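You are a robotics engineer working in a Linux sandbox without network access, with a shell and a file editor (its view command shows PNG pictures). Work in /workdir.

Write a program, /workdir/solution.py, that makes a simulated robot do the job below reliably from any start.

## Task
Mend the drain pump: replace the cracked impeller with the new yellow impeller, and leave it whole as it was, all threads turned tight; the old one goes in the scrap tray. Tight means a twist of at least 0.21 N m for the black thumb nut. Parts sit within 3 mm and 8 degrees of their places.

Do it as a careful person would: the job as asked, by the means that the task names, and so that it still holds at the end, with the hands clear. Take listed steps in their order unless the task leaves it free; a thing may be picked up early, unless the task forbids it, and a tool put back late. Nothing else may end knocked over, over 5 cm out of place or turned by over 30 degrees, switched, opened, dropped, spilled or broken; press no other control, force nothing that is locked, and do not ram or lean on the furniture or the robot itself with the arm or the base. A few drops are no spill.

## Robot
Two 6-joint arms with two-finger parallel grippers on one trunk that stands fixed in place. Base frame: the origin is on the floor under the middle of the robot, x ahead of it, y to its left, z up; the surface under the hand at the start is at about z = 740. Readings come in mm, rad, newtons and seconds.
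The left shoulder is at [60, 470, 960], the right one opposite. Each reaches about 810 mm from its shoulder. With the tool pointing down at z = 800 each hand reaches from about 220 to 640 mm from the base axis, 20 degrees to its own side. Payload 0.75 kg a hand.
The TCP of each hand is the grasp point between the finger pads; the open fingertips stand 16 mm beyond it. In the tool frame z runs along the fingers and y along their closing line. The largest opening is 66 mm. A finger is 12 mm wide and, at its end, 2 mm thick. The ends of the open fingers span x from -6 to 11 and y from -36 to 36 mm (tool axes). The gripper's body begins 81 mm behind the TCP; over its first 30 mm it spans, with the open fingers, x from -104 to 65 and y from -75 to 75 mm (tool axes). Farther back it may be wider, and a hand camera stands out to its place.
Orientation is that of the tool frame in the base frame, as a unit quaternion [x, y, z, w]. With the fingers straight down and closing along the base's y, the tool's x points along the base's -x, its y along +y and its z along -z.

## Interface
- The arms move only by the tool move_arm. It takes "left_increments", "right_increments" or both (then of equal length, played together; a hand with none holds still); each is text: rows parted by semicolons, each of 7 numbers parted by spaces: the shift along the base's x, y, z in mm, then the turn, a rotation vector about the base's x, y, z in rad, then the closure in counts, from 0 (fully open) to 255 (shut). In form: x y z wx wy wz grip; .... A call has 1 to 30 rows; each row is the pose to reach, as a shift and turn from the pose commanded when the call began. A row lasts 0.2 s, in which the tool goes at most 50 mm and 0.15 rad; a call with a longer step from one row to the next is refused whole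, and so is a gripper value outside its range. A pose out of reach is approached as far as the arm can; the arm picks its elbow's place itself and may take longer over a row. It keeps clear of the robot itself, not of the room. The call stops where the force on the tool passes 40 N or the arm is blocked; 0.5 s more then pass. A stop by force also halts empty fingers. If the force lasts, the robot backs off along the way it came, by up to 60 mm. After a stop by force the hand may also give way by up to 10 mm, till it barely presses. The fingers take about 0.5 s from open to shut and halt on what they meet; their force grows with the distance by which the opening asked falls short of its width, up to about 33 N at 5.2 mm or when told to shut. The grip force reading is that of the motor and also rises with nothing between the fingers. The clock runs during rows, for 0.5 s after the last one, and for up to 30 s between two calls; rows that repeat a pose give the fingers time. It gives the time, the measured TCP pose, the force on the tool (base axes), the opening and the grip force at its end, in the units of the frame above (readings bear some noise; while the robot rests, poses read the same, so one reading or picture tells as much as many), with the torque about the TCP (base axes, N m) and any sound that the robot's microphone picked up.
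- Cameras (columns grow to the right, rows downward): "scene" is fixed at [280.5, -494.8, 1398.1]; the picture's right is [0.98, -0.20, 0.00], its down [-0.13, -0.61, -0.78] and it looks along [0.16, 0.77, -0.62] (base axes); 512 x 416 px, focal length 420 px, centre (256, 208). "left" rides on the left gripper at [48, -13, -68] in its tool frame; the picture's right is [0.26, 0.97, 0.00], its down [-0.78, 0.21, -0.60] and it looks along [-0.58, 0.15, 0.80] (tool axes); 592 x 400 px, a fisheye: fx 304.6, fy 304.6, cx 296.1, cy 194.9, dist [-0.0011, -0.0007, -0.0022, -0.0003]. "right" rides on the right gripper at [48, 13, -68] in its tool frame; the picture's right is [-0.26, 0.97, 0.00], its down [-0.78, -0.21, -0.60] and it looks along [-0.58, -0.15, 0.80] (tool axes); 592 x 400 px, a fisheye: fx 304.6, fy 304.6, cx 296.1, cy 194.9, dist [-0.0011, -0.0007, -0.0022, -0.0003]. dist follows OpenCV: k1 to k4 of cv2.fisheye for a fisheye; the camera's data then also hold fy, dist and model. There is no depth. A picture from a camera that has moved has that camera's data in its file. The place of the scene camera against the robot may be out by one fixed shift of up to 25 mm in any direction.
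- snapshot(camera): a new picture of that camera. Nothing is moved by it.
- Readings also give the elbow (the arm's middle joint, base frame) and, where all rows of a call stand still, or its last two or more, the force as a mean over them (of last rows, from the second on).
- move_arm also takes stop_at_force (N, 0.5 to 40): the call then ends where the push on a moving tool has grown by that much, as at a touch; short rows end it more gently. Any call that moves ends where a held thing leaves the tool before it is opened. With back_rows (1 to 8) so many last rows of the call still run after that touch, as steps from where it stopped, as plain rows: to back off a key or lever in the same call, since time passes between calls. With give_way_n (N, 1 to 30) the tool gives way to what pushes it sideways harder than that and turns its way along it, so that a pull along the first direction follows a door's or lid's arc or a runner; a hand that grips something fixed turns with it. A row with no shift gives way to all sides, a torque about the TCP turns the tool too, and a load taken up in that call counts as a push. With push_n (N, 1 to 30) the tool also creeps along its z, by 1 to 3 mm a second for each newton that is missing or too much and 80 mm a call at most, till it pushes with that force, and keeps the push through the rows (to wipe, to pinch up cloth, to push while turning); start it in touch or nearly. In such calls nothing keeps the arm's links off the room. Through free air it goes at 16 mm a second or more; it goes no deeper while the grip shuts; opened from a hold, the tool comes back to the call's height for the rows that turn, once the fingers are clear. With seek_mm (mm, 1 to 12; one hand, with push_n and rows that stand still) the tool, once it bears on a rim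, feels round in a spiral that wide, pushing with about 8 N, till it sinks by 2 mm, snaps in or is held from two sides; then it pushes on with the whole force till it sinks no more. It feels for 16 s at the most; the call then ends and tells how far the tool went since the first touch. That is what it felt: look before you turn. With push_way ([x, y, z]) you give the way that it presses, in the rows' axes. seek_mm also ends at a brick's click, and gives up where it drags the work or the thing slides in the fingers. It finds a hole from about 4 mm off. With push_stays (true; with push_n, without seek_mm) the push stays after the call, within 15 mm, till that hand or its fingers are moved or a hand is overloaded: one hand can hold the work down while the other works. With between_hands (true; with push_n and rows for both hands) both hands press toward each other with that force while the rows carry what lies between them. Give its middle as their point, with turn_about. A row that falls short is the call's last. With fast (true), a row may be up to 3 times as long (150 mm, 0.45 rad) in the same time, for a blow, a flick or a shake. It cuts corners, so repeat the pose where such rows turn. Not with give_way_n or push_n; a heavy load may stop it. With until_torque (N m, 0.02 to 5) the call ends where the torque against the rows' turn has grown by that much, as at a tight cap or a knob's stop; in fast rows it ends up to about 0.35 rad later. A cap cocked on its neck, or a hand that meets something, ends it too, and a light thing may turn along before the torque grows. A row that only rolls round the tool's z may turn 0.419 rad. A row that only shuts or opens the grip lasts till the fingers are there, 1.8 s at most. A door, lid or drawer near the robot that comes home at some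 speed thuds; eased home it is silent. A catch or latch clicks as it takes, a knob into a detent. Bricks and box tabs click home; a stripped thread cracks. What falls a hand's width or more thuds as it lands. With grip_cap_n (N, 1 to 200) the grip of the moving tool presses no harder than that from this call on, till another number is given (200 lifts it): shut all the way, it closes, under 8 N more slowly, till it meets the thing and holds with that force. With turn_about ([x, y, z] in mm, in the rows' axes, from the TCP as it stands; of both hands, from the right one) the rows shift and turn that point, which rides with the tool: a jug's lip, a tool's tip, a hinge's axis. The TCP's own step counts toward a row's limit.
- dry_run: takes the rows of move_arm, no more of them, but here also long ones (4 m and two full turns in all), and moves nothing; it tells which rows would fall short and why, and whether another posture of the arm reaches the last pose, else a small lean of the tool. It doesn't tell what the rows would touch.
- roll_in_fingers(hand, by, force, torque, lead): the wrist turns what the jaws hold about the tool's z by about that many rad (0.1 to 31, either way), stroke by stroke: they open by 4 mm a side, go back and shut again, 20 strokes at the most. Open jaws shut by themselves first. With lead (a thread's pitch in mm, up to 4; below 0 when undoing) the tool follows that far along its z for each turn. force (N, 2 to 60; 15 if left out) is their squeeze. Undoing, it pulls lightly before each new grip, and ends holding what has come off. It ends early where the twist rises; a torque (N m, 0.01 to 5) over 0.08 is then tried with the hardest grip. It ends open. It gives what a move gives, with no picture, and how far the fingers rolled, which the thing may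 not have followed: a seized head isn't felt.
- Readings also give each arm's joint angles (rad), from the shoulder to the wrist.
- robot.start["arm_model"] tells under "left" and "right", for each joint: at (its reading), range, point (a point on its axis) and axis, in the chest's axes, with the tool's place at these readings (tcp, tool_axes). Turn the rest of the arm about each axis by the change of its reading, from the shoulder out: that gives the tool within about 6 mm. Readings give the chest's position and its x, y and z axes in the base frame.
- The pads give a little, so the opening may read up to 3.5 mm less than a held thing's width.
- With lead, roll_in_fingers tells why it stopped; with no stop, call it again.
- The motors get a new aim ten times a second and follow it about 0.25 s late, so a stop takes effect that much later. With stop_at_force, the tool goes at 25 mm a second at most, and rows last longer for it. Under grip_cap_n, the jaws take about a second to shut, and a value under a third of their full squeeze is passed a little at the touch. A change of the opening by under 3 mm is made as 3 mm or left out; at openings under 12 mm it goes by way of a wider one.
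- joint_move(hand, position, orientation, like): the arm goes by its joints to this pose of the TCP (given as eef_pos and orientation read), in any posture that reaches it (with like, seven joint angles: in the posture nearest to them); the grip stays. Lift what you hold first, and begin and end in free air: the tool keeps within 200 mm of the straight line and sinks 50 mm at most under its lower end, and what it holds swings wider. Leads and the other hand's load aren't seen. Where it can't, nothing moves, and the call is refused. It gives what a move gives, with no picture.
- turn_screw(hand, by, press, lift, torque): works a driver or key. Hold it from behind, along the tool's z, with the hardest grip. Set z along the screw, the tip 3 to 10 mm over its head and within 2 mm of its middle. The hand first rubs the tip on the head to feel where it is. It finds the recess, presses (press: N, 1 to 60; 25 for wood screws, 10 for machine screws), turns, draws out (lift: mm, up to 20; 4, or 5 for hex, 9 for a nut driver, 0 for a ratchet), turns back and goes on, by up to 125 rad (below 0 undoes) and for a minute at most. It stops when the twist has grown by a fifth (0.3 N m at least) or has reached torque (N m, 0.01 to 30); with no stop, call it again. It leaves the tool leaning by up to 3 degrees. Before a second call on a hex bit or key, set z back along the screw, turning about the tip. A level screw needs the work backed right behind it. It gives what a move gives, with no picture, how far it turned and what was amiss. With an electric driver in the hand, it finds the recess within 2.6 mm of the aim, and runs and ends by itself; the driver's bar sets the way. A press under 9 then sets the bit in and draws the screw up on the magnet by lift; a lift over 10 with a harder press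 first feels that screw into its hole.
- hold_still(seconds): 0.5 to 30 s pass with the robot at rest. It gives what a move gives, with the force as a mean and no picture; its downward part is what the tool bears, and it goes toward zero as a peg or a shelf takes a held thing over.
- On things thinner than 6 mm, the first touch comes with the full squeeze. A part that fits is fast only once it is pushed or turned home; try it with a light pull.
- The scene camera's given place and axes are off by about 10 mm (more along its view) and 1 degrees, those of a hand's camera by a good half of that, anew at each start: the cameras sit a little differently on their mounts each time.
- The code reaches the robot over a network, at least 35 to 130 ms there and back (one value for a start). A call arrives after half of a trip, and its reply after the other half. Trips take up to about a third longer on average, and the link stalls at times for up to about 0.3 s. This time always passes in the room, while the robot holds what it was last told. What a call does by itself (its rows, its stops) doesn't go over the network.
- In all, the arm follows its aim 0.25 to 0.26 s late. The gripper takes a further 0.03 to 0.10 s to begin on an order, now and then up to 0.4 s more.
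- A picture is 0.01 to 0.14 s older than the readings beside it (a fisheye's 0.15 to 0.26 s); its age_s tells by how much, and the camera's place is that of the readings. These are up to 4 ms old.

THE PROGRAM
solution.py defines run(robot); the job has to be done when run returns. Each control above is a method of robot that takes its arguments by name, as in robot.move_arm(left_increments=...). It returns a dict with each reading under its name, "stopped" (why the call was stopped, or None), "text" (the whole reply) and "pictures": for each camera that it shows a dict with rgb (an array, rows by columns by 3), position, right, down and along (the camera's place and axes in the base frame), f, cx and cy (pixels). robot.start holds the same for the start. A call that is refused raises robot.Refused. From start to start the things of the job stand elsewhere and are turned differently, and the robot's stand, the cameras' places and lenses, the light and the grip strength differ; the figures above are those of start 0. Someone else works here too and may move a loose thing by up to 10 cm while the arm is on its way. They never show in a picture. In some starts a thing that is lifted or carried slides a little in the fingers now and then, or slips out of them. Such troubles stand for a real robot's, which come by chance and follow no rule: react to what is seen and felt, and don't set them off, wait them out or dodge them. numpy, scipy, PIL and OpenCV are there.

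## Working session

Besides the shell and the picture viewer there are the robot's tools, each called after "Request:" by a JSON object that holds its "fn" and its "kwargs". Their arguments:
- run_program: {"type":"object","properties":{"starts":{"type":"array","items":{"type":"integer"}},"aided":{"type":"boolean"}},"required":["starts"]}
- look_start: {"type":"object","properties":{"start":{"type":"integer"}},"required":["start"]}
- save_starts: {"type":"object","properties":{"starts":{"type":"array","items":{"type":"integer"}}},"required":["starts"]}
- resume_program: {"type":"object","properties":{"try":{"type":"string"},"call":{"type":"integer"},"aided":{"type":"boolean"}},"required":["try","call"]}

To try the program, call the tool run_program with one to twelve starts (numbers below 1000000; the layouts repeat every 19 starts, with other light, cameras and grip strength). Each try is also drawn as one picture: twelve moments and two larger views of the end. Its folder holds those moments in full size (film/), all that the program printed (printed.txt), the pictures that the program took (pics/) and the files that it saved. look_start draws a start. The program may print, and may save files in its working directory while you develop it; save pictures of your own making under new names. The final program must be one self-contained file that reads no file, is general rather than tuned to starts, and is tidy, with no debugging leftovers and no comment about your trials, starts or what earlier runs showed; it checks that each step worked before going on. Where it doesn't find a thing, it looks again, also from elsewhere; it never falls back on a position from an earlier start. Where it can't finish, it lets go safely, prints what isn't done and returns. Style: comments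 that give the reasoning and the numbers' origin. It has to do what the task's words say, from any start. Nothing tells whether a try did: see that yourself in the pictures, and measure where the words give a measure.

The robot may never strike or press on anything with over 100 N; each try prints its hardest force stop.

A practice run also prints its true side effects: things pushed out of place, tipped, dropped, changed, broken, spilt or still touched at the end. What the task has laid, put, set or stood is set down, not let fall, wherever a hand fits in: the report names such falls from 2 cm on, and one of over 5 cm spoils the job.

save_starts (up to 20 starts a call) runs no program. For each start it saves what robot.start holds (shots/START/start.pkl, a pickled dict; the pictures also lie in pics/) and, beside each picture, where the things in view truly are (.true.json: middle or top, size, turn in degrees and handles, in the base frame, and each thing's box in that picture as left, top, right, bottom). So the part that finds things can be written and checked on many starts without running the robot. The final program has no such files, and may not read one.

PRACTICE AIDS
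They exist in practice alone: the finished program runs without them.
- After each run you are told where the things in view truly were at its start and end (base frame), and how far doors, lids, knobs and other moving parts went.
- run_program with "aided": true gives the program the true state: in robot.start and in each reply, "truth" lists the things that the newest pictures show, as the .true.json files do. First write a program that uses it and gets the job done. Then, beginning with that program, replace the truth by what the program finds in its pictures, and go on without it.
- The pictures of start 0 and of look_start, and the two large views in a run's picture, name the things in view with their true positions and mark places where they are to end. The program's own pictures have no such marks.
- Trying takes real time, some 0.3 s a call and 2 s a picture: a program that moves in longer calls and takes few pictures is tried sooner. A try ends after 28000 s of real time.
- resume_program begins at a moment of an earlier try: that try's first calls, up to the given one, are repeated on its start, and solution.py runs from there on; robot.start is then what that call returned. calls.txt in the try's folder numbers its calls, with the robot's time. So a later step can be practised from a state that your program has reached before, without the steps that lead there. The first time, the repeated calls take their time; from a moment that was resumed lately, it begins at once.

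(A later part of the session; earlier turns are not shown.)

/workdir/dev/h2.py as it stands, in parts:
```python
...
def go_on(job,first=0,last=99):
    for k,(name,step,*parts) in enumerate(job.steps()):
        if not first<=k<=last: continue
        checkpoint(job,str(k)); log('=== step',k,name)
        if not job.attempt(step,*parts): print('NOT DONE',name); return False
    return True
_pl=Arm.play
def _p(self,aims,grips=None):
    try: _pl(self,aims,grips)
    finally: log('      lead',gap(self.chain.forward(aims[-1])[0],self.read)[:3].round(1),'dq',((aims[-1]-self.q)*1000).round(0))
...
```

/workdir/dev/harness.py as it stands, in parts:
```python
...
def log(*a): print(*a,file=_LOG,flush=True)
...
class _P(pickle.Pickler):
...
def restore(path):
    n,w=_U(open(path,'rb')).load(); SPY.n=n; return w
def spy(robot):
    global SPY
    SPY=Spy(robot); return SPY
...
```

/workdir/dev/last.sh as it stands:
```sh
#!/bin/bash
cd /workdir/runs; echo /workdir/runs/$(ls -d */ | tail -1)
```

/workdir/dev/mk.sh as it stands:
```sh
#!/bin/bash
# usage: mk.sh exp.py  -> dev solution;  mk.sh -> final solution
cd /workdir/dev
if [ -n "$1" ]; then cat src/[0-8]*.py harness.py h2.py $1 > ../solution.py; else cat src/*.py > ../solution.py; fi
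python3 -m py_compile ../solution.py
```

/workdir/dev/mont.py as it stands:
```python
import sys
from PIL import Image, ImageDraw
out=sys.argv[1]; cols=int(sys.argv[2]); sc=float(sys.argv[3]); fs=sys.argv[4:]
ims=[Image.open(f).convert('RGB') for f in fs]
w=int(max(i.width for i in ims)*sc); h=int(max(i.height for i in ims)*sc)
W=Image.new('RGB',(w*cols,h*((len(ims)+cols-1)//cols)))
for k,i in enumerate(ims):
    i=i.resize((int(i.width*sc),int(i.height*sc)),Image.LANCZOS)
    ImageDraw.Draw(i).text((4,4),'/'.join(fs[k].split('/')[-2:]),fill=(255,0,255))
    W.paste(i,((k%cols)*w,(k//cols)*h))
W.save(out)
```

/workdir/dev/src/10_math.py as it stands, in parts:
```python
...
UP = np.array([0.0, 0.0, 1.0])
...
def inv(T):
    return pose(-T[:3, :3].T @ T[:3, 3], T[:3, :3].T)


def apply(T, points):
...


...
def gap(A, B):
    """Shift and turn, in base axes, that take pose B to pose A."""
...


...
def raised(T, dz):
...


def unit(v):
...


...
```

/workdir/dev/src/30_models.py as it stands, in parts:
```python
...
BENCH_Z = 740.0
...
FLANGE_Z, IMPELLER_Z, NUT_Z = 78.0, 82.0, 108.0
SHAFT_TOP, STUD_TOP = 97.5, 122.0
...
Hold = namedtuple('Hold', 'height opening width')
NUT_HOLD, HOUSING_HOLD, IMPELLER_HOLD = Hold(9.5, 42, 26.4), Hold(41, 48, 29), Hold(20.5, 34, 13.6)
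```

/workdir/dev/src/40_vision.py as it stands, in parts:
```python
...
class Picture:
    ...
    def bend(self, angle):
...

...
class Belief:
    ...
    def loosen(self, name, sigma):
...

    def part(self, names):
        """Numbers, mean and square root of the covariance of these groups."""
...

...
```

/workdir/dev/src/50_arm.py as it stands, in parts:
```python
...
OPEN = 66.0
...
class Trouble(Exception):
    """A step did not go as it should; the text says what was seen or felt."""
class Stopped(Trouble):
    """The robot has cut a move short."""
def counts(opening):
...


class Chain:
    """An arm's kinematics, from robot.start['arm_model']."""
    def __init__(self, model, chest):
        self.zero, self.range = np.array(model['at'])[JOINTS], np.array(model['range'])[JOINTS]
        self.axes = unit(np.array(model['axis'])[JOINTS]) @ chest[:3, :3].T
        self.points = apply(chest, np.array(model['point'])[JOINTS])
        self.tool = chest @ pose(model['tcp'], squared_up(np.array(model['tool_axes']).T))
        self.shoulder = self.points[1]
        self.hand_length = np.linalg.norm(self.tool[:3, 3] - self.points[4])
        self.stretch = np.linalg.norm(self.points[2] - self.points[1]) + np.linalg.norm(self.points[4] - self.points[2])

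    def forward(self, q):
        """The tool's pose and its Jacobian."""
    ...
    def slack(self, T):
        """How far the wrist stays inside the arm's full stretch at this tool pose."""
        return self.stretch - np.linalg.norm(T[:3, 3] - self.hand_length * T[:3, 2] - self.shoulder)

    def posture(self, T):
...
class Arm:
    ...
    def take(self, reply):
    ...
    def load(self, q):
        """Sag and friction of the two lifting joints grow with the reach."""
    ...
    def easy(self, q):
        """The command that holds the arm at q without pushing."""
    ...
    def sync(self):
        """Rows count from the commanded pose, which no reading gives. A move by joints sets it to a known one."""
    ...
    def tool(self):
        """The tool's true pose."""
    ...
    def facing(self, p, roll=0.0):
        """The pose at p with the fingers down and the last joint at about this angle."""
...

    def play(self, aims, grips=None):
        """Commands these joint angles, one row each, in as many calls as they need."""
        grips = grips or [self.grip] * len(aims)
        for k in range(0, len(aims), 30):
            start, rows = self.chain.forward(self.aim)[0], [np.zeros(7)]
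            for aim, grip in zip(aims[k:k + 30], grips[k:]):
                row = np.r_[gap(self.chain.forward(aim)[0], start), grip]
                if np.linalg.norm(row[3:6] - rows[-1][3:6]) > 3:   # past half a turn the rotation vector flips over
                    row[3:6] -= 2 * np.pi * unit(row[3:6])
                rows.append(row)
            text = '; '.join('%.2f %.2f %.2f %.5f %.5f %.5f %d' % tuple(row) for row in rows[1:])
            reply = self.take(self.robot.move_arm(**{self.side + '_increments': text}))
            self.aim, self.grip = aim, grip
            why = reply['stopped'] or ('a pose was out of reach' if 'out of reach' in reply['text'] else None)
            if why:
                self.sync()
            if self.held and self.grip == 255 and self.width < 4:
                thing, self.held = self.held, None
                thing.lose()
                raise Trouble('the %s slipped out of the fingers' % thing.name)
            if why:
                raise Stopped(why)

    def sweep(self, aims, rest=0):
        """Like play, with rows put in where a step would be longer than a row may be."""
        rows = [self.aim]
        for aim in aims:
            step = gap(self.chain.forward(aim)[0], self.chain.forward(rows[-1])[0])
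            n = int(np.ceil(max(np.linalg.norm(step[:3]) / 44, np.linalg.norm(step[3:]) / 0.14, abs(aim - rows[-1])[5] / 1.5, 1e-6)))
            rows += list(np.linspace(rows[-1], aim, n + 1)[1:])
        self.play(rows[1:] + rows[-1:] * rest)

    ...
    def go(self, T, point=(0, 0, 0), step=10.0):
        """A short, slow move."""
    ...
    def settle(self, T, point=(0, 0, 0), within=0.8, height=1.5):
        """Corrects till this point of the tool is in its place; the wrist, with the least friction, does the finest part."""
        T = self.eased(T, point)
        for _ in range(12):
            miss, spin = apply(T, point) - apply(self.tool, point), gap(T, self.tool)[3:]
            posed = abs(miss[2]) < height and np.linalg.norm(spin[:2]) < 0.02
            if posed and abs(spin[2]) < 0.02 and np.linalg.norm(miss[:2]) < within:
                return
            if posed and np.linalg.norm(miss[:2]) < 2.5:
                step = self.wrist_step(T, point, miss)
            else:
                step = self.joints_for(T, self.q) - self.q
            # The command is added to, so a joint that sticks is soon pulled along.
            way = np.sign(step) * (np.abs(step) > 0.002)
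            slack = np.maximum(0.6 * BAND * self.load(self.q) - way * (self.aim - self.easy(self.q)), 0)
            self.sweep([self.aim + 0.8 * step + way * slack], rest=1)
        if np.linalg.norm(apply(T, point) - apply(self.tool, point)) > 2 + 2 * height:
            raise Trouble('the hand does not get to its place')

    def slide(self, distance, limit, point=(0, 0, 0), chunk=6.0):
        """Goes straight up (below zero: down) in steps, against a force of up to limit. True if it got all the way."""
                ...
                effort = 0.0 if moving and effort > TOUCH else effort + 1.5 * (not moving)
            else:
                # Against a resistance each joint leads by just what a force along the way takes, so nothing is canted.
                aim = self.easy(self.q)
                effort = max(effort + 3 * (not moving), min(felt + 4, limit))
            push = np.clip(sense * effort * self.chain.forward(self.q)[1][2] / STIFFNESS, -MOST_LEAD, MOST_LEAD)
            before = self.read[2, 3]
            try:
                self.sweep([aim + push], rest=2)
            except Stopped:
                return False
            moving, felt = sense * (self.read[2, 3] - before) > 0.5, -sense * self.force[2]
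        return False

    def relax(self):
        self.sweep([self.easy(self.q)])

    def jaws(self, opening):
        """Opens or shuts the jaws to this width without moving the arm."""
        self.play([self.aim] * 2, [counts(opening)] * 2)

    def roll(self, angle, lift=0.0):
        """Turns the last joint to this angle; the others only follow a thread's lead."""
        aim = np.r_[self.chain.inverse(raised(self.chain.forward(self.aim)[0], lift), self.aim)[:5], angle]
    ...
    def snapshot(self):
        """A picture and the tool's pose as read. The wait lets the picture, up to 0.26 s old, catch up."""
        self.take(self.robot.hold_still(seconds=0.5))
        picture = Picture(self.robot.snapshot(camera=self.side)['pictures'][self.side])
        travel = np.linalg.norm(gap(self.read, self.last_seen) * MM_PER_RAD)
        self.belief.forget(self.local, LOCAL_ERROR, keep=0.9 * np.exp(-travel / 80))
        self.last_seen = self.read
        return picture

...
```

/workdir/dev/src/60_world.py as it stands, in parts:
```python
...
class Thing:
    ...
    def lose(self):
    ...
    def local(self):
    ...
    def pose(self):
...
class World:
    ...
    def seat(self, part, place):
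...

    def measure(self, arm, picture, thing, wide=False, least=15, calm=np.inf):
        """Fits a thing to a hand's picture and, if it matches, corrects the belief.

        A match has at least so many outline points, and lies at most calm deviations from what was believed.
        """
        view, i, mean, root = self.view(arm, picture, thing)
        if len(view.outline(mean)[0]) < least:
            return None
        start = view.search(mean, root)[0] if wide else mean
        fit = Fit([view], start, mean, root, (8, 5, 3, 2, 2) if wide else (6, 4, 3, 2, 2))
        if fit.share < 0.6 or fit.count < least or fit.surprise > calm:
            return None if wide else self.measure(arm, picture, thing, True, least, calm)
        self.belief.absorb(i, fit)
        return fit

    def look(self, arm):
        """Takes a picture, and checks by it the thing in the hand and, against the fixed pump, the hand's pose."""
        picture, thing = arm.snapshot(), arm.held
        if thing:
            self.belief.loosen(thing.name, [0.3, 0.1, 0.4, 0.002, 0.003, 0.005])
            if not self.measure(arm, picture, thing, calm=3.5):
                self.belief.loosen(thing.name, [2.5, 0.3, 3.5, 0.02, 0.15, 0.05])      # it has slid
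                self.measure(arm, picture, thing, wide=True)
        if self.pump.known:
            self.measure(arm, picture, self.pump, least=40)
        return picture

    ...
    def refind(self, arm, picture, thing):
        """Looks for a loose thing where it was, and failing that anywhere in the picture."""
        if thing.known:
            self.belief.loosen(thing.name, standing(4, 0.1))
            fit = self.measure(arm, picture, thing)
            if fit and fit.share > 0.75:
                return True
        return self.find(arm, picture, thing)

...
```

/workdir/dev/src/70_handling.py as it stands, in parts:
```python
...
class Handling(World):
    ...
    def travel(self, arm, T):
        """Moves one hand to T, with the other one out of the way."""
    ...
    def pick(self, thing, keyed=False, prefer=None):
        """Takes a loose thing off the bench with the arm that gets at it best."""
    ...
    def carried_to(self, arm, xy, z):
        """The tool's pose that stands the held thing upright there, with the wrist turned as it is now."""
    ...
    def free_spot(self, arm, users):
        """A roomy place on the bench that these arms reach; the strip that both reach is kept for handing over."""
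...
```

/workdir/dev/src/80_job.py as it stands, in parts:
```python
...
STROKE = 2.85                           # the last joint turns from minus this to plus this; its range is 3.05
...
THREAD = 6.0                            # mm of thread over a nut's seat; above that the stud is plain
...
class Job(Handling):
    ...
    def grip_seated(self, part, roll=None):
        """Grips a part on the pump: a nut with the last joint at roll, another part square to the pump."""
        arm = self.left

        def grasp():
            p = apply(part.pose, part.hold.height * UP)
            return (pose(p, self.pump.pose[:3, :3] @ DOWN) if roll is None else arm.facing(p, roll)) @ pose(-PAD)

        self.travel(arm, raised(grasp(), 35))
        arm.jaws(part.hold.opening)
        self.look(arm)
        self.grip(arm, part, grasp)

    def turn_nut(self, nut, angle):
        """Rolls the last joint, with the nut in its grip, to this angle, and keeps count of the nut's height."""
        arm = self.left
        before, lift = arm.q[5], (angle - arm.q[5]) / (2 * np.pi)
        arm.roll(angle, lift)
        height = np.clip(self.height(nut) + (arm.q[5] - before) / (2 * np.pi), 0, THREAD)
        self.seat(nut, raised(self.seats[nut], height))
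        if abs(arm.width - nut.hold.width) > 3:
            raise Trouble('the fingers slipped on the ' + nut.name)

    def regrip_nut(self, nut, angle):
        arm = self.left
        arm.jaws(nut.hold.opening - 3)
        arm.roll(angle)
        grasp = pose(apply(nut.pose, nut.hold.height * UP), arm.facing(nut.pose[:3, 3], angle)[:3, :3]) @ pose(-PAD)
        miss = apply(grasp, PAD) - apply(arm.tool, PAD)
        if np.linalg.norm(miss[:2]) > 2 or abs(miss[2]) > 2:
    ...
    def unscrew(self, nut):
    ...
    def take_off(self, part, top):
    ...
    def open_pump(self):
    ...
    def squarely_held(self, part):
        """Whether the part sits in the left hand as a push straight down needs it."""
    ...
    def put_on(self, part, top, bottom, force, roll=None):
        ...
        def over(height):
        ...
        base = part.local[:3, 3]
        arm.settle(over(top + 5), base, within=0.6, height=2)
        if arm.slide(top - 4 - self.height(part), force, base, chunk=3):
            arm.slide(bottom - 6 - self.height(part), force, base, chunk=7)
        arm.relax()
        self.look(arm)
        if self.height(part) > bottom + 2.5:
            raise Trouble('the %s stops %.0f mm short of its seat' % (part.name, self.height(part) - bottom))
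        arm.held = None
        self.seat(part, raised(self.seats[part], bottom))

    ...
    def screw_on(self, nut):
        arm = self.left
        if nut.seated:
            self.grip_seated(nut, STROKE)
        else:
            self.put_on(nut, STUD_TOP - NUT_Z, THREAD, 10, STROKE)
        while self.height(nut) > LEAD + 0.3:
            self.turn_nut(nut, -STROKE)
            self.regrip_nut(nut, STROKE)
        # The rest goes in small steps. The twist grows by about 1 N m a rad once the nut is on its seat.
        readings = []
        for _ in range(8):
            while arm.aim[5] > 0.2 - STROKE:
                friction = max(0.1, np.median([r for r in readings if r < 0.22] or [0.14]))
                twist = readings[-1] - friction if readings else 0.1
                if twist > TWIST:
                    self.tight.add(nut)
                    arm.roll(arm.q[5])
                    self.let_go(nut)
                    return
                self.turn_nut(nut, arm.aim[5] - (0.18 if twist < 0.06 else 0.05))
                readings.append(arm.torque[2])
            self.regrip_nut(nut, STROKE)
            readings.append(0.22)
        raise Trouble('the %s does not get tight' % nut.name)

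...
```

```bash
cd /workdir/dev; cat > e13.py <<'EOF'
def run(robot):
    robot=spy(robot)
    R=Rotation.from_quat(robot.start['left_orientation']).as_matrix(); z=R[:,2]
    log(robot.start['left_joint angles'],z)
    for k in range(7):
        rows='; '.join('0 0 0 %.5f %.5f %.5f 104'%tuple(-z*0.38*(i+1)*SG) for i in range(2))
        r=robot.move_arm(left_increments=rows); log(r['left_joint angles'])
        p=robot.snapshot(camera='left')['pictures']['left']; cv2.imwrite('r%d.png'%k,p['rgb'][:,:,::-1])
SG=-1
EOF
./mk.sh e13.py; grep -A1 -E '^  #11[5-8] ' ../runs/026_start13/log.txt | cut -c1-150
```

```text
  #115 190.1 move_arm l  p[527.5, 194.3, 866.2] w26.0 g33.0 F[-2.3, 0.9, 2.2] T[-0.06, 0.06, -0.14]  
      lead [3.  1.4 7.2] dq [ -6. -12.  -2.   2.  -1.   5.]
--
  #116 193.7 move_arm l  p[527.5, 194.8, 866.7] w26.0 g32.9 F[-4.2, 1.6, 3.6] T[-0.07, -0.25, -0.1]  
      lead [3.  0.9 7.6] dq [ -3. -13.  -2.  -3.  -2.  11.]
--
  #117 194.9 move_arm l  p[527.6, 194.6, 865.4] w39.0 g0.1 F[2.8, -1.8, 1.2] T[0.05, 0.07, -0.09]  
      lead [2.9 1.1 8.9] dq [ -4. -13.  -5.  -2.   4.   3.]
  #118 198.7 move_arm l  p[518.0, 190.3, 862.6] w39.2 g0.7 F[-6.4, 0.6, 4.6] T[0.08, -0.02, 0.3]  
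      lead [12.5  5.4 11.7] dq [-18. -16. -10.  -7. -18. -19.]
```

Request:
{"fn": "resume_program", "kwargs": {"try": "026_start13", "call": 117, "aided": true}}

```text
start 13: the program ran to its end; ended at 203 s after 14 calls; force stops 0; side effects: drain housing is still touched; drain nut1 is still touched; picture: runs/028_start13/film.png
truly, at the start (base frame, mm): yellow impeller middle [391.0, 279.0, 754.0], turned -39.0 degrees; pump housing middle [556.0, 250.0, 846.0], turned -90.0 degrees; black thumb nut middle [528.0, 304.0, 856.0], turned -90.0 degrees; black thumb nut middle [528.0, 196.0, 856.0], turned -90.0 degrees; drain scrap top [416.0, 13.0, 744.0], turned -159.0 degrees; front panel middle [490.0, -820.0, 773.0], turned 0.0 degrees
truly, at the end (base frame, mm): yellow impeller middle [391.0, 279.0, 754.0], turned -39.0 degrees; pump housing middle [557.0, 251.0, 846.0], turned -90.0 degrees; black thumb nut middle [520.0, 422.0, 748.0], turned 58.0 degrees; black thumb nut middle [528.0, 196.0, 857.0], turned -107.0 degrees; cracked impeller middle [540.0, 250.0, 836.0], turned -90.0 degrees; drain scrap top [416.0, 13.0, 744.0], turned -159.0 degrees; pump leaflet middle [757.0, 238.0, 873.0], turned -90.0 degrees; scrap tray middle [416.0, 13.0, 755.0], turned -159.0 degrees
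```

```bash
cd $(/workdir/dev/last.sh); cut -c1-150 log.txt; python3 ../../dev/mont.py /tmp/m.png 4 0.7 r?.png
```

```text
[0.543, 0.766, 0.0, 1.04, -0.031, 1.335, 2.847] [ 0.02  0.03 -1.  ]
  #1 195.9 move_arm l  p[526.3, 195.6, 865.3] w39.0 g0.2 F[-3.9, 1.1, 0.1] T[0.11, 0.04, 0.07]  
[0.539, 0.766, 0.0, 1.04, -0.023, 1.344, 2.098]
  #3 197.0 move_arm l  p[525.1, 196.3, 862.9] w39.0 g0.0 F[-10.7, 5.2, 0.0] T[-0.03, -0.08, 0.07]  
[0.538, 0.773, 0.0, 1.033, -0.016, 1.356, 1.333]
  #5 198.1 move_arm l  p[526.0, 196.3, 863.2] w39.0 g0.0 F[-8.6, 4.0, 0.3] T[0.0, 0.11, 0.08]  
[0.538, 0.791, 0.0, 1.004, -0.016, 1.384, 0.576]
  #7 199.2 move_arm l  p[517.7, 197.9, 862.0] w38.5 g0.0 F[-21.9, 10.2, 4.7] T[-0.01, -0.05, 0.35]  
[0.543, 0.792, 0.0, 1.004, -0.019, 1.424, -0.171]
  #9 200.3 move_arm l  p[514.7, 209.3, 862.9] w35.0 g0.0 F[-18.5, 8.4, 16.4] T[-0.36, 0.94, 2.47]  
[0.527, 0.789, 0.0, 1.012, -0.017, 1.456, -0.86]
  #11 201.5 move_arm l  p[512.0, 211.7, 863.6] w38.5 g0.0 F[-2.9, 0.8, 5.2] T[-0.36, 0.34, 0.38] stopped in row 2 (left hand): the arm was blocked (ha
[0.513, 0.784, 0.0, 1.018, 0.017, 1.468, -0.981]
  #13 202.8 move_arm l  p[510.5, 216.4, 864.4] w39.8 g2.5 F[1.6, -1.4, 1.9] T[0.18, 1.44, 0.67] stopped in row 2 (left hand): the arm was blocked (han
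[0.496, 0.784, 0.0, 1.018, 0.044, 1.489, -1.168]
```

View /tmp/m.png

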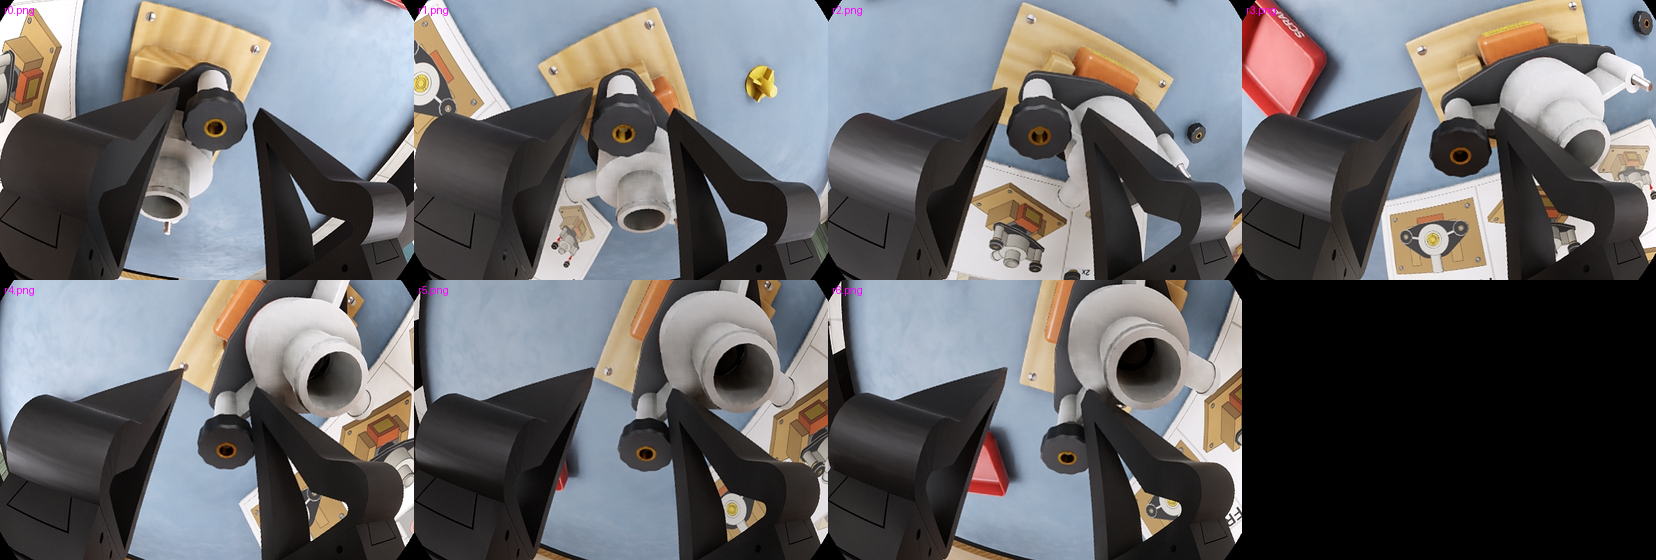

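```bash
cd /workdir/dev; grep checkpoint ../runs/026_start13/log.txt | head -5; cat > e13.py <<'EOF'
def run(robot):
    robot=spy(robot); job=restore('/workdir/runs/026_start13/ck_3.pkl'); arm=job.left; nut=job.nuts[1]
    job.grip_seated(nut,-STROKE); job.turn_nut(nut,STROKE); arm.jaws(39)
    c=arm.chain; log('axis6 vs z',c.axes[5],c.tool[:3,2],'off',np.cross(c.tool[:3,3]-c.points[5],c.axes[5]))
    def rel(): 
        T=inv(job.pump.pose@job.seats[nut])@arm.tool; return apply(T,[0,0,16]).round(1),np.degrees(T[:3,2]).round(1)
    log('start',rel(),arm.reply['left_joint angles'])
    try:
      for a in np.linspace(STROKE,-STROKE,8)[1:]:
        arm.roll(a); r0=rel(); job.look(arm); log('roll',round(a,2),r0,rel(),arm.reply['left_joint angles'],arm.force)
    except Trouble as e: log(e)
EOF
./mk.sh e13.py
```

```text
== checkpoint 0 call 0 t 0
== checkpoint 1 call 24 t 28.1
== checkpoint 2 call 47 t 67.7
== checkpoint 3 call 105 t 169.9
== checkpoint 4 call 178 t 293.0
```

Request:
{"fn": "resume_program", "kwargs": {"try": "026_start13", "call": 105, "aided": true}}

```text
start 13: the program ran to its end; ended at 220 s after 41 calls; force stops 0; side effects: none; picture: runs/029_start13/film.png
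truly, at the start (base frame, mm): yellow impeller middle [391.0, 279.0, 754.0], turned -39.0 degrees; pump housing middle [556.0, 250.0, 846.0], turned -90.0 degrees; black thumb nut middle [528.0, 304.0, 856.0], turned -90.0 degrees; black thumb nut middle [528.0, 196.0, 856.0], turned -90.0 degrees; drain scrap top [416.0, 13.0, 744.0], turned -159.0 degrees; front panel middle [490.0, -820.0, 773.0], turned 0.0 degrees
truly, at the end (base frame, mm): yellow impeller middle [391.0, 279.0, 754.0], turned -39.0 degrees; pump housing middle [556.0, 250.0, 846.0], turned -90.0 degrees; black thumb nut middle [520.0, 422.0, 748.0], turned 58.0 degrees; black thumb nut middle [528.0, 196.0, 857.0], turned -121.0 degrees; drain scrap top [416.0, 13.0, 744.0], turned -159.0 degrees; pump leaflet middle [757.0, 238.0, 873.0], turned -90.0 degrees; scrap tray middle [416.0, 13.0, 755.0], turned -159.0 degrees
```

```bash
cd $(/workdir/dev/last.sh); grep -E '^(axis|start|roll|stop)|lead' log.txt | tail -18 | sed -e "s/array(//g; s/  */ /g" | cut -c1-220
```

```text
 lead [ 3.1 -1.7 19.6] dq [ -2. -31. -9. 6. 7. 12.]
 lead [ 5.3 -2.3 19.9] dq [ -2. -32. -8. 3. -4. 6.]
axis6 vs z [ 0.02 -0.01 1. ] [-0.02 0.01 -1. ] off [-0.02 -0.02 0. ]
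start ([-2.7, 1.1, 4.8]), [ -0.6, 0.2, -57.3])) [0.545, 0.756, 0.0, 1.051, -0.033, 1.339, 2.845]
 lead [ 5.4 -1.7 19.3] dq [ -2. -31. -8. -0. -3. -11.]
roll 2.04 ([-2.8, 0.5, 5.4]), [ -0.5, -0.1, -57.3])) ([-2.6, 0.2, 5.3]), [ -0.5, -0.3, -57.3])) [0.545, 0.756, 0.0, 1.049, -0.03, 1.339, 2.042] [ 1.71 -1.24 -1.53]
 lead [ 4.3 -1.3 19.3] dq [ -3. -32. -7. 3. 1. -11.]
roll 1.22 ([-1.4, 0. , 5.3]), [ -0.2, -0.2, -57.3])) ([-1.3, 0.4, 5.2]), [ -0.1, -0.2, -57.3])) [0.545, 0.756, 0.0, 1.049, -0.031, 1.333, 1.229] [ 3.28 -2.17 -1.48]
 lead [ 4.6 -1.2 19.3] dq [ -3. -32. -7. 1. -2. -13.]
roll 0.41 ([-1.7, 0.1, 5.3]), [ -0.3, -0.3, -57.3])) ([-1.7, 0.1, 5.2]), [ -0.3, -0.2, -57.3])) [0.545, 0.756, 0.0, 1.049, -0.03, 1.335, 0.412] [ 7.31 -4.63 -0.84]
 lead [ 5.6 -1.7 19.3] dq [ -2. -31. -8. -1. -6. -7.]
roll -0.41 ([-2.9, 0.6, 5.2]), [ -0.6, -0.2, -57.3])) ([-3. , 0.4, 5.2]), [ -0.7, -0.3, -57.3])) [0.545, 0.756, 0.0, 1.049, -0.028, 1.34, -0.403] [-2.89 1.57 -2.05]
 lead [ 4.1 -1.3 19.3] dq [ -2. -32. -6. 0. 0. -2.]
roll -1.22 ([-1.2, -0.1, 5.2]), [ -0.4, -0.4, -57.3])) ([-1.8, 0.2, 5.1]), [ -0.5, -0.3, -57.3])) [0.545, 0.756, 0.0, 1.049, -0.03, 1.335, -1.22] [-1.2 0.5 -2.14]
 lead [ 5.9 -2.1 19.3] dq [ -3. -32. -7. 1. -8. -14.]
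roll -2.04 ([-3.2, 0.7, 5.1]), [ -0.8, -0.1, -57.3])) ([-2. , 1.2, 5.1]), [ -0.5, -0.1, -57.3])) [0.545, 0.756, 0.0, 1.049, -0.035, 1.337, -2.028] [ 3.74 -2.34 -1.76]
 lead [ 4.2 -1.6 19.1] dq [ -2. -31. -8. 2. 1. -11.]
roll -2.85 ([-1.5, 0.2, 5.3]), [ -0.3, -0.3, -57.3])) ([-1.4, 0.1, 5.6]), [ -0.2, -0.2, -57.3])) [0.545, 0.756, 0.0, 1.049, -0.031, 1.332, -2.847] [ 7.02 -4.94 -1. ]
```

```bash
cd /workdir/runs; grep -B32 -m1 '^! .*out of reach' 026_start10/log.txt | grep -v 'fit/' | sed -e "s/array(//g; s/  */ /g" | cut -c1-250 | tail -22;  python3 ../dev/mont.py /tmp/m.png 3 0.5 $(ls 026_start15/fit/0474_* | head -3) $(ls 026_start10/fit/025[2-6]_* | grep -v xx | head -4) $(ls 026_start10/fit/027[2-9]_* | head -2); grep fit/0474 026_start15/log.txt
```

```text
 meas yellow impeller change [ 0.36 -0.37 -0.43] [-3.15 -0.01 -8.5 ] at [657.26 161.79 740.05] [-0. -0. 15.01]
> #248 (0) refind left yellow impeller -> True ([657.3, 161.8, 740.1]), 15, [('yellow im', [656.0, 159.0, 754.0], -164.0, 0), ('cracked i', [540.0, -131.0, 758.0], -139.0, 0)])
 #249 402.2 move_arm l p[654.5, 166.8, 797.3] w66.0 g0.1 F[-11.5, 3.7, 2.0] T[0.06, 0.04, 0.01] 
 lead [ 6.5 -1. 12.3] dq [ -3. 2. -38. 3. 8. 2.]
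> #249 (1) travel left -> 
 #250 403.4 move_arm l p[654.7, 166.4, 795.8] w33.8 g0.1 F[-15.8, 6.5, 0.6] T[0.07, -0.09, 0.03] 
 lead [ 6.3 -0.6 13.8] dq [ -3. -6. -27. 1. 4. 2.]
 meas pump change [-0.55 0.98 -0.67] [-0.07 -0.04 -0.05] at [540.86 202.62 739.92] [-0.02 -0.2 0.08]
> #252 (2) look left -> 
 meas yellow impeller change [ 0.63 -0.21 -0.85] [ 0.4 0.04 -0.68] at [657.4 161.75 740.32] [ 0. 0.01 15.82]
> #252 (0) refind left yellow impeller -> True ([657.4, 161.7, 740.3]), 16, [('yellow im', [656.0, 159.0, 754.0], -164.0, 0), ('cracked i', [540.0, -131.0, 758.0], -139.0, 0)])
 #253 406.1 move_arm l p[651.0, 168.0, 766.2] w33.8 g0.1 F[-4.4, 2.0, 3.7] T[0.02, 0.06, -0.02] 
 lead [ 3.8 -1.8 7.8] dq [ -1. -4. -14. 4. -1. -1.]
 meas pump change [-0.35 0.4 -0.41] [-0.03 -0. -0.05] at [540.84 202.71 739.84] [ 0.01 -0.18 0.09]
> #255 (2) look left -> 
 meas yellow impeller change [ 1.82 -2.56 0.29] [-0.06 0.04 0.16] at [660.15 161.18 740.44] [-0.01 -0. 15.66]
 #256 408.7 move_arm l p[654.6, 165.9, 769.5] w33.8 g0.0 F[-15.6, 5.1, 2.2] T[0.01, -0.07, 0.04] 
 lead [ 7.1 -3.5 14.4] dq [ -0. 8. -58. -0. 20. 10.]
 #257 409.5 move_arm l p[654.6, 165.9, 769.5] w33.8 g0.1 F[-14.2, 5.7, 3.1] T[0.07, -0.06, 0.07] ['left hand out of reach, approached as far as the arm can: row 1 (row 1: joint 2 at its end (1 is at the shoulder); short by 4.0 mm and 0.0 rad)']
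 #258 410.3 joint_move l {'hand': 'left', 'position': [661.7546832548455, 163.0122971113219, 790.6717943238664], 'orientation': [0.8245159060042396, -0.5032906711830346, 0.21955070505890656, 0.13663641152443753], 'like': [0.374, 1.23, 0.0, 0.536, 0.3
 lead [ 7.1 -3.3 12.8] dq [ 0. 21. -80. -5. 30. 14.]
! #258 410s in settle : a pose was out of reach
    fit/0474_110 share 0.59 n 40 surprise 1.4
    fit/0474_111 share 0.59 n 40 surprise 1.4
    fit/0474_112 share 0.90 n 60 surprise 1.9
    fit/0474_113 share 0.89 n 193 surprise 2.0
```

View /tmp/m.png

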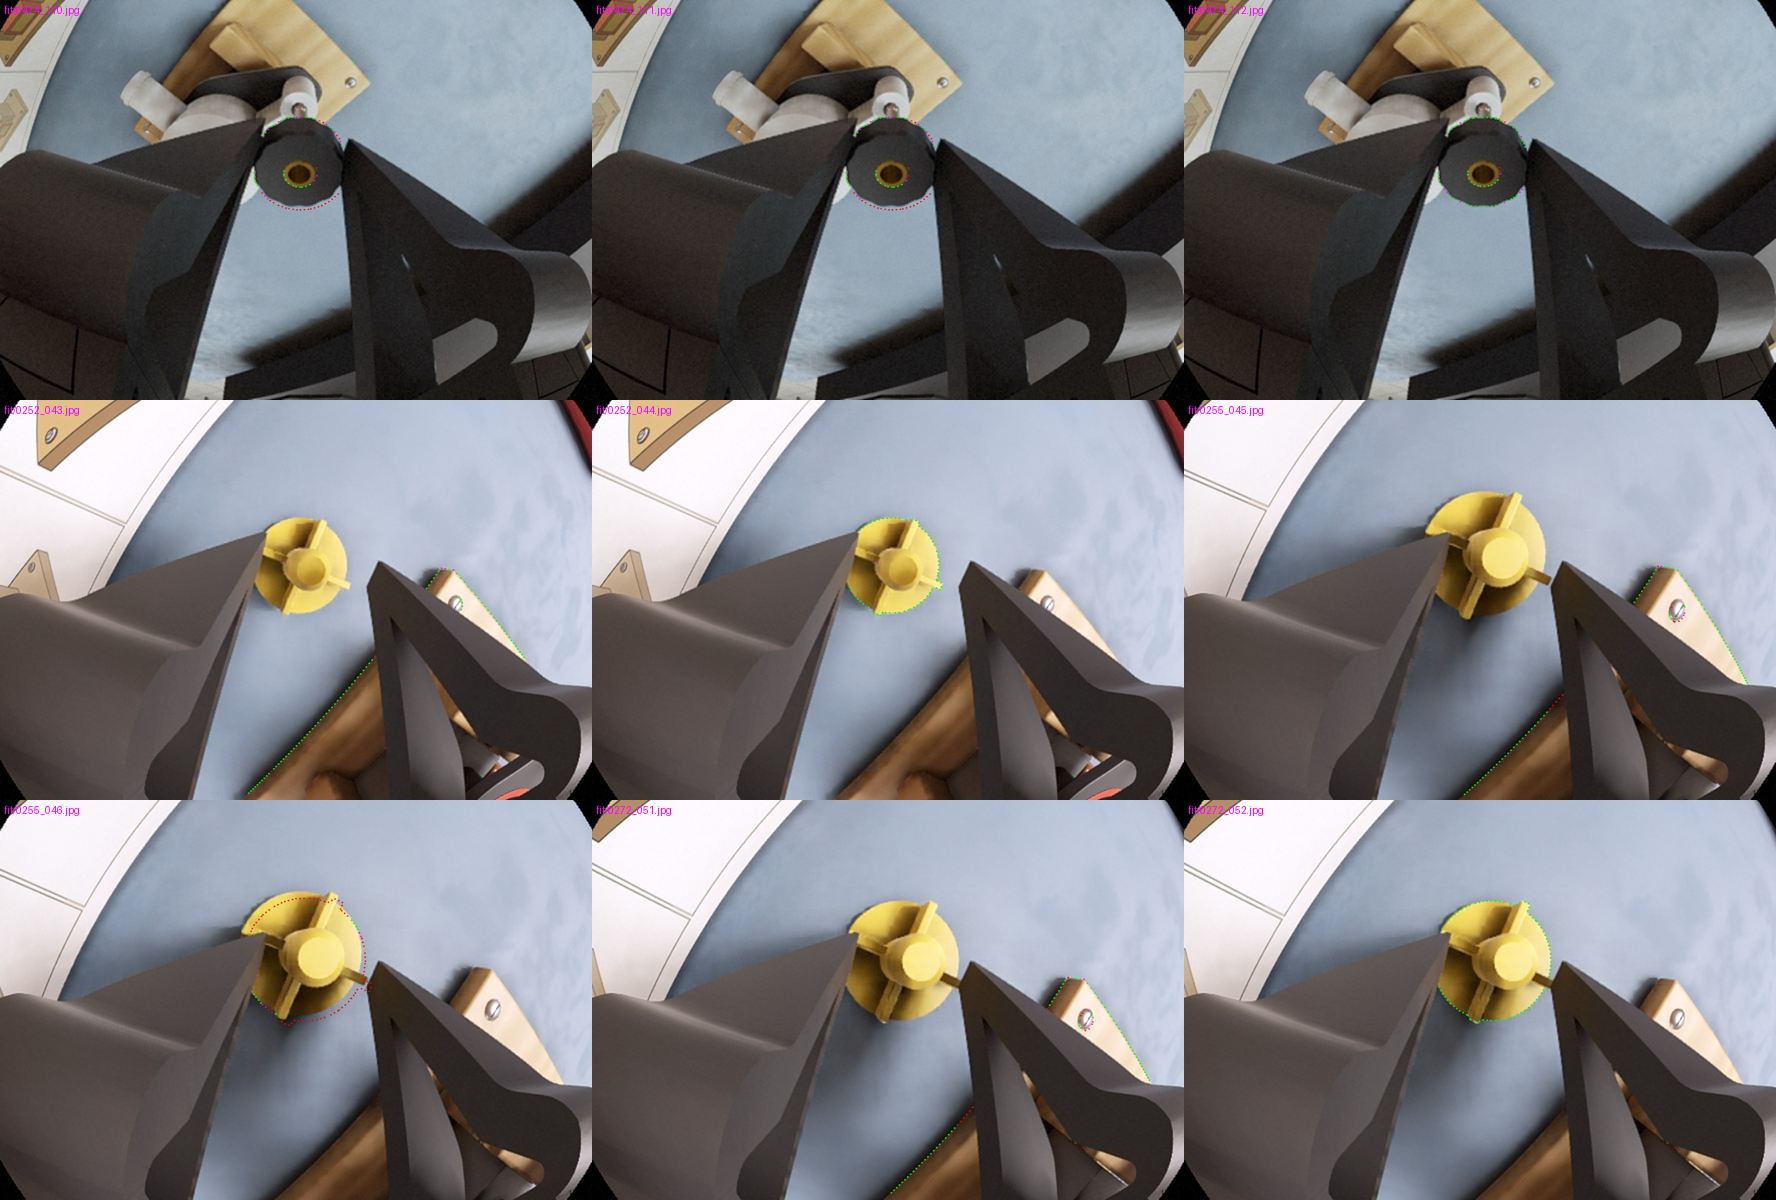

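```bash
cd /workdir/dev; cat off.py | head -30; python3 - <<'EOF'
import pickle,glob,numpy as np
f=sorted(glob.glob('/workdir/shots/*/start.pkl'))[0]; s=pickle.load(open(f,'rb'))
for k in ('left','right'): print(k,{a:b for a,b in s['arm_model'][k].items() if a in('at','range')})
exec(open('src/10_math.py').read()+open('src/20_solids.py').read()+open('src/30_models.py').read()+open('src/40_vision.py').read()+open('src/50_arm.py').read())
c=Chain(s['arm_model']['left'],pose(s['chest position']))
for e in (0.3,0.35,0.4,0.45,0.5,0.536,0.6,0.7,0.8): print(e,round(c.slack(c.forward(np.array([0.37,1.2,e,0,1.3,0]))[0]),1))
print(c.points.round(1),c.stretch)
EOF
grep -h 'out of reach' /workdir/runs/02*/log.txt | cut -c1-50,110-330 | head
```

```text
# offline helpers: rebuild a World from a survey.pkl
import pickle,glob,sys,os,time
os.makedirs('/tmp/off',exist_ok=True); os.chdir('/tmp/off')
for f in sorted(glob.glob('/workdir/dev/src/[0-8]*.py'))+['/workdir/dev/harness.py']: exec(open(f).read(),globals())
class FR:
    def __init__(s,start): s.start=start
def load(path):
    start,views=pickle.load(open(path,'rb')); w=World(FR(start)); return w,views
def setview(w,v):
    a=getattr(w,v['side']); a.take(v['reply']); a.eye=v['eye']; a.belief.forget(a.local,LOCAL_ERROR)
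    return a,Picture(v['pic'])
def truth(views):
    T={}
    for v in views:
        for t in v['truth'] or []: T[t['name']]=t
    return T
left {'at': [0.47229, -0.29042, 0.00017, 1.92859, 0.00035, 1.52385, 0.47019], 'range': [[-3.05433, 3.05433], [-1.81514, 1.22173], [0.0, 0.0], [0.03491, 3.10669], [-3.05433, 3.05433], [-1.8326, 2.19911], [-3.05433, 3.05433]]}
right {'at': [1.13586, 0.79988, 0.0, 0.4585, 0.00157, 1.90887, 1.12521], 'range': [[-3.05433, 3.05433], [-1.81514, 1.22173], [0.0, 0.0], [0.03491, 3.10669], [-3.05433, 3.05433], [-1.8326, 2.19911], [-3.05433, 3.05433]]}
0.3 0.9
0.35 1.9
0.4 3.2
0.45 5.0
0.5 7.1
0.536 8.8
0.6 12.4
0.7 19.2
0.8 27.5
[[  60.   470.   911.9]
 [  60.   470.   960. ]
 [  34.3  483.1 1264.5]
 [ 212.   392.3 1251. ]
 [ 300.9  346.9 1244.3]
 [ 298.9  347.9 1139.6]] 605.9200144231738
  #257 409.5 move_arm l  p[654.6, 165.9, 769.5] w3nd out of reach, approached as far as the arm can: row 1 (row 1: joint 2 at its end (1 is at the shoulder); short by 4.0 mm and 0.0 rad)']
! #258 410s in settle  : a pose was out of reach
```

```bash
cd /workdir/dev; python3 - <<'EOF'
p='src/50_arm.py'; s=open(p).read()
def rep(a,b,n=1):
    global s
    assert s.count(a)>=1,a
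    s=s.replace(a,b)
rep('''        self.stretch = np.linalg.norm(self.points[2] - self.points[1]) + np.linalg.norm(self.points[4] - self.points[2])
''','''        upper = self.points[2] - self.shoulder
        self.stretch = np.linalg.norm(upper) + np.linalg.norm(self.points[4] - self.points[2])
        # The upper arm's least elevation, 0.02 rad short of the shoulder joint's end.
        self.lowest = np.arctan2(upper[2], upper @ np.cross(self.axes[1], UP)) - (self.range[1, 1] - self.zero[1]) + 0.02
''')
rep('''        """How far the wrist stays inside the arm's full stretch at this tool pose."""
        return self.stretch - np.linalg.norm(T[:3, 3] - self.hand_length * T[:3, 2] - self.shoulder)
''','''        """How far the wrist stays inside the arm's reach at this tool pose; for a low wrist the elbow has to bend."""
        wrist = T[:3, 3] - self.hand_length * T[:3, 2] - self.shoulder
        return self.stretch * np.cos(max(0, self.lowest - np.arcsin(unit(wrist)[2]))) - np.linalg.norm(wrist)
''')
rep('''            if why:
                self.sync()
            if self.held and self.grip == 255 and self.width < 4:
                thing, self.held = self.held, None
                thing.lose()
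                raise Trouble('the %s slipped out of the fingers' % thing.name)
            if why:
                raise Stopped(why)
''','''            if why:
                self.sync()
            self.check_grip()
            if why:
                raise Stopped(why)

    def check_grip(self):
        if self.held and self.width < 4:
            thing, self.held = self.held, None
            thing.lose()
            raise Trouble('the %s slipped out of the fingers' % thing.name)
''')
rep('''        for _ in range(12):
            miss, spin = apply(T, point) - apply(self.tool, point), gap(T, self.tool)[3:]
            posed = abs(miss[2]) < height and np.linalg.norm(spin[:2]) < 0.02
            if posed and abs(spin[2]) < 0.02 and np.linalg.norm(miss[:2]) < within:
''','''        for count in range(12):
            miss, spin = apply(T, point) - apply(self.tool, point), gap(T, self.tool)[3:]
            ease = 1 + 0.06 * count                             # or it would hunt at the edge of a bound
            posed = abs(miss[2]) < height * ease and np.linalg.norm(spin[:2]) < 0.02 * ease
            if posed and abs(spin[2]) < 0.02 * ease and np.linalg.norm(miss[:2]) < within * ease:
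''')
rep("self.sweep([aim + push], rest=2)","self.sweep([(self.aim + aim + push) / 2, aim + push], rest=2)")
rep('''    def relax(self):
        self.sweep([self.easy(self.q)])

    def jaws(self, opening):
        """Opens or shuts the jaws to this width without moving the arm."""
        self.play([self.aim] * 2, [counts(opening)] * 2)
''','''    def relax(self):
        """Takes off any push, slowly enough that the hand does not rebound."""
        self.sweep(np.linspace(self.aim, self.easy(self.q), 5)[1:])

    def jaws(self, opening):
        """Opens or shuts the jaws to this width. The big joints go to the middle of their bands, or a jolt would start them."""
        aim = self.aim + (self.easy(self.q) - self.aim) * [0.7, 0.7, 0.7, 0, 0, 0]
        self.sweep([aim], rest=1, grip=counts(opening))
''')
rep('''    def play(self, aims, grips=None):
        """Commands these joint angles, one row each, in as many calls as they need."""
        grips = grips or [self.grip] * len(aims)
''','''    def play(self, aims, grip=None):
        """Commands these joint angles, one row each, in as many calls as they need."""
        grip = self.grip if grip is None else grip
''')
rep("for aim, grip in zip(aims[k:k + 30], grips[k:]):","for aim in aims[k:k + 30]:")
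rep("def sweep(self, aims, rest=0):","def sweep(self, aims, rest=0, grip=None):")
rep("self.play(rows[1:] + rows[-1:] * rest)","self.play(rows[1:] + rows[-1:] * rest, grip)")
rep('''        self.take(self.robot.hold_still(seconds=0.5))
''','''        self.take(self.robot.hold_still(seconds=0.5))
        self.check_grip()
''')
open(p,'w').write(s)

p='src/30_models.py'; s=open(p).read()
rep("Hold(9.5, 42, 26.4)","Hold(11, 42, 26.4)")
open(p,'w').write(s)

p='src/60_world.py'; s=open(p).read()
rep('''            if not self.measure(arm, picture, thing, calm=3.5):
                self.belief.loosen(thing.name, [2.5, 0.3, 3.5, 0.02, 0.15, 0.05])      # it has slid
                self.measure(arm, picture, thing, wide=True)
''','''            # One picture tells a tilt poorly from a shift, so a slide is tried without a tilt first.
            for sigma in ([0.3, 0.1, 0.4, 0.002, 0.003, 0.005], [2, 0.3, 3, 0.005, 0.01, 0.2], [2, 2, 2, 0.12, 0.12, 0.1]):
                self.belief.loosen(thing.name, sigma)
                if self.measure(arm, picture, thing, share=0.75, calm=3.5):
                    break
''')
rep('''            self.belief.loosen(thing.name, [0.3, 0.1, 0.4, 0.002, 0.003, 0.005])
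''','')
rep("wide=False, least=15, calm=np.inf):","wide=False, least=15, share=0.6, calm=np.inf):")
rep("if fit.share < 0.6 or","if fit.share < share or")
rep("True, least, calm)","True, least, share, calm)")
rep('''            fit = self.measure(arm, picture, thing)
            if fit and fit.share > 0.75:
                return True
''','''            if self.measure(arm, picture, thing, share=0.8):
                return True
''')
open(p,'w').write(s)

p='src/80_job.py'; s=open(p).read()
a=s.index("        self.look(arm)\n        if not self.squarely_held(part):"); b=s.index("        arm.held = None\n        self.seat(part, raised(self.seats[part], bottom))")
s=s[:a]+'''        self.look(arm)
        for _ in range(6):
            if not self.squarely_held(part):
                raise Trouble('the %s has slid in the fingers' % part.name)
            base = part.local[:3, 3]
            if self.height(part) > top - 3:
                arm.settle(over(top + 4), base, within=0.6, height=1.5)
            if arm.slide(min(-2, top - 4 - self.height(part)), force, base, chunk=3):
                arm.slide(bottom - 6 - self.height(part), force, base, chunk=7)
            self.look(arm)
            height = self.height(part)
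            arm.relax()
            if height < bottom + 2.5:
                break
            if height > top - 3:                                # it stands on the tip
                arm.go(raised(arm.tool, 5), base)
        else:
            raise Trouble('the %s stops %.0f mm short of its seat' % (part.name, height - bottom))
'''+s[b:]
rep("STUD_TOP - NUT_Z, THREAD, 10, STROKE)","STUD_TOP - NUT_Z, THREAD, 12, STROKE)")
open(p,'w').write(s)
EOF
sed -i 's/def _p(self,aims,grips=None):/def _p(self,aims,grip=None):/; s/_pl(self,aims,grips)/_pl(self,aims,grip)/' h2.py
python3 - <<'EOF'
import pickle,glob,numpy as np
s=pickle.load(open(sorted(glob.glob('/workdir/shots/*/start.pkl'))[0],'rb'))
exec(''.join(open(f).read() for f in sorted(glob.glob('/workdir/dev/src/[1-5]*.py'))))
for k in ('left','right'):
    c=Chain(s['arm_model'][k],pose(s['chest position'])); print(np.degrees(c.lowest),[round(c.slack(c.forward(np.array([0.37,1.2017,e,0,1.3,0]))[0]),1) for e in (0.5,0.6,0.8)])
EOF
cat > e14.py <<'EOF'
# drop test: every part is let go somewhere on its way, then pictured from several sides
def run(robot):
    robot=spy(robot); job=Job(robot); arm=job.left
    rng=np.random.default_rng(int(abs(robot.start['left_eef_pos'][0]*10+robot.start['left_force'][0]*1000)))
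    go_on(job,0,1)
    def drop(thing):
        xy=job.free_spot(arm,[arm]); A=arm.tool; B=job.carried_to(arm,xy,BENCH_Z+45); u=rng.uniform(0,1.3)
        if thing is job.new: A,B=raised(job.pump.pose@job.seats[thing]@inv(thing.local),35),A
        if u<1: T=pose(A[:3,3]+u*(B[:3,3]-A[:3,3])*[1,1,0],A[:3,:3])
        else: T=raised(B,rng.uniform(0,40))
        job.travel(arm,T); p=thing.pose[:3,3]; at=(inv(job.pump.pose)@thing.pose)[:3,3].round()
        arm.held=None; thing.lose(); arm.jaws(arm.width+6); arm.go(raised(arm.tool,20)); arm.jaws(OPEN)
        for shift,roll,z in (((-20,0),0,960),((-70,50),-0.8,960),((-70,-50),0.8,960),((-30,-60),2.2,960)):
            job.travel(arm,arm.facing(np.r_[p[:2]+shift,z],roll)); pic=job.look(arm)
            os.makedirs('drops',exist_ok=True); saved=[a.reply for a in job.arms]
            for a in job.arms: a.reply=None
            with open('drops/%04d_%s.pkl'%(SPY.n,thing.name.replace(' ','_')),'wb') as fh: _P(fh).dump((job,arm,pic.data,thing,SPY.truth))
            for a,r in zip(job.arms,saved): a.reply=r
        log('DROP',thing.name,'from',at,[(t['name'][:5],(np.array(t['centre'])-job.pump.pose[:3,3]).round(),t['yaw'],t['tilt']) for t in SPY.truth if thing.name.split()[-1] in t['name'] and (thing is job.new)==('yellow' in t['name'])])
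    pd=job.put_down
    try:
        job.put_down=lambda a,u: None
        del job.put_down
        Handling.put_down=lambda self,a,u: None
        for nut in job.nuts: job.unscrew(nut); drop(nut)
        job.open_pump(); drop(job.housing)
        job.take_off(job.old,SHAFT_TOP-IMPELLER_Z); drop(job.old)
        job.pick(job.new)
        if job.new.on is arm: drop(job.new)
    except Trouble as e: print(e)
EOF
./mk.sh e14.py
```

```text
9.917740808136719 [np.float64(0.2), np.float64(0.3), np.float64(0.6)]
9.910764142700469 [np.float64(0.3), np.float64(0.4), np.float64(0.7)]
```

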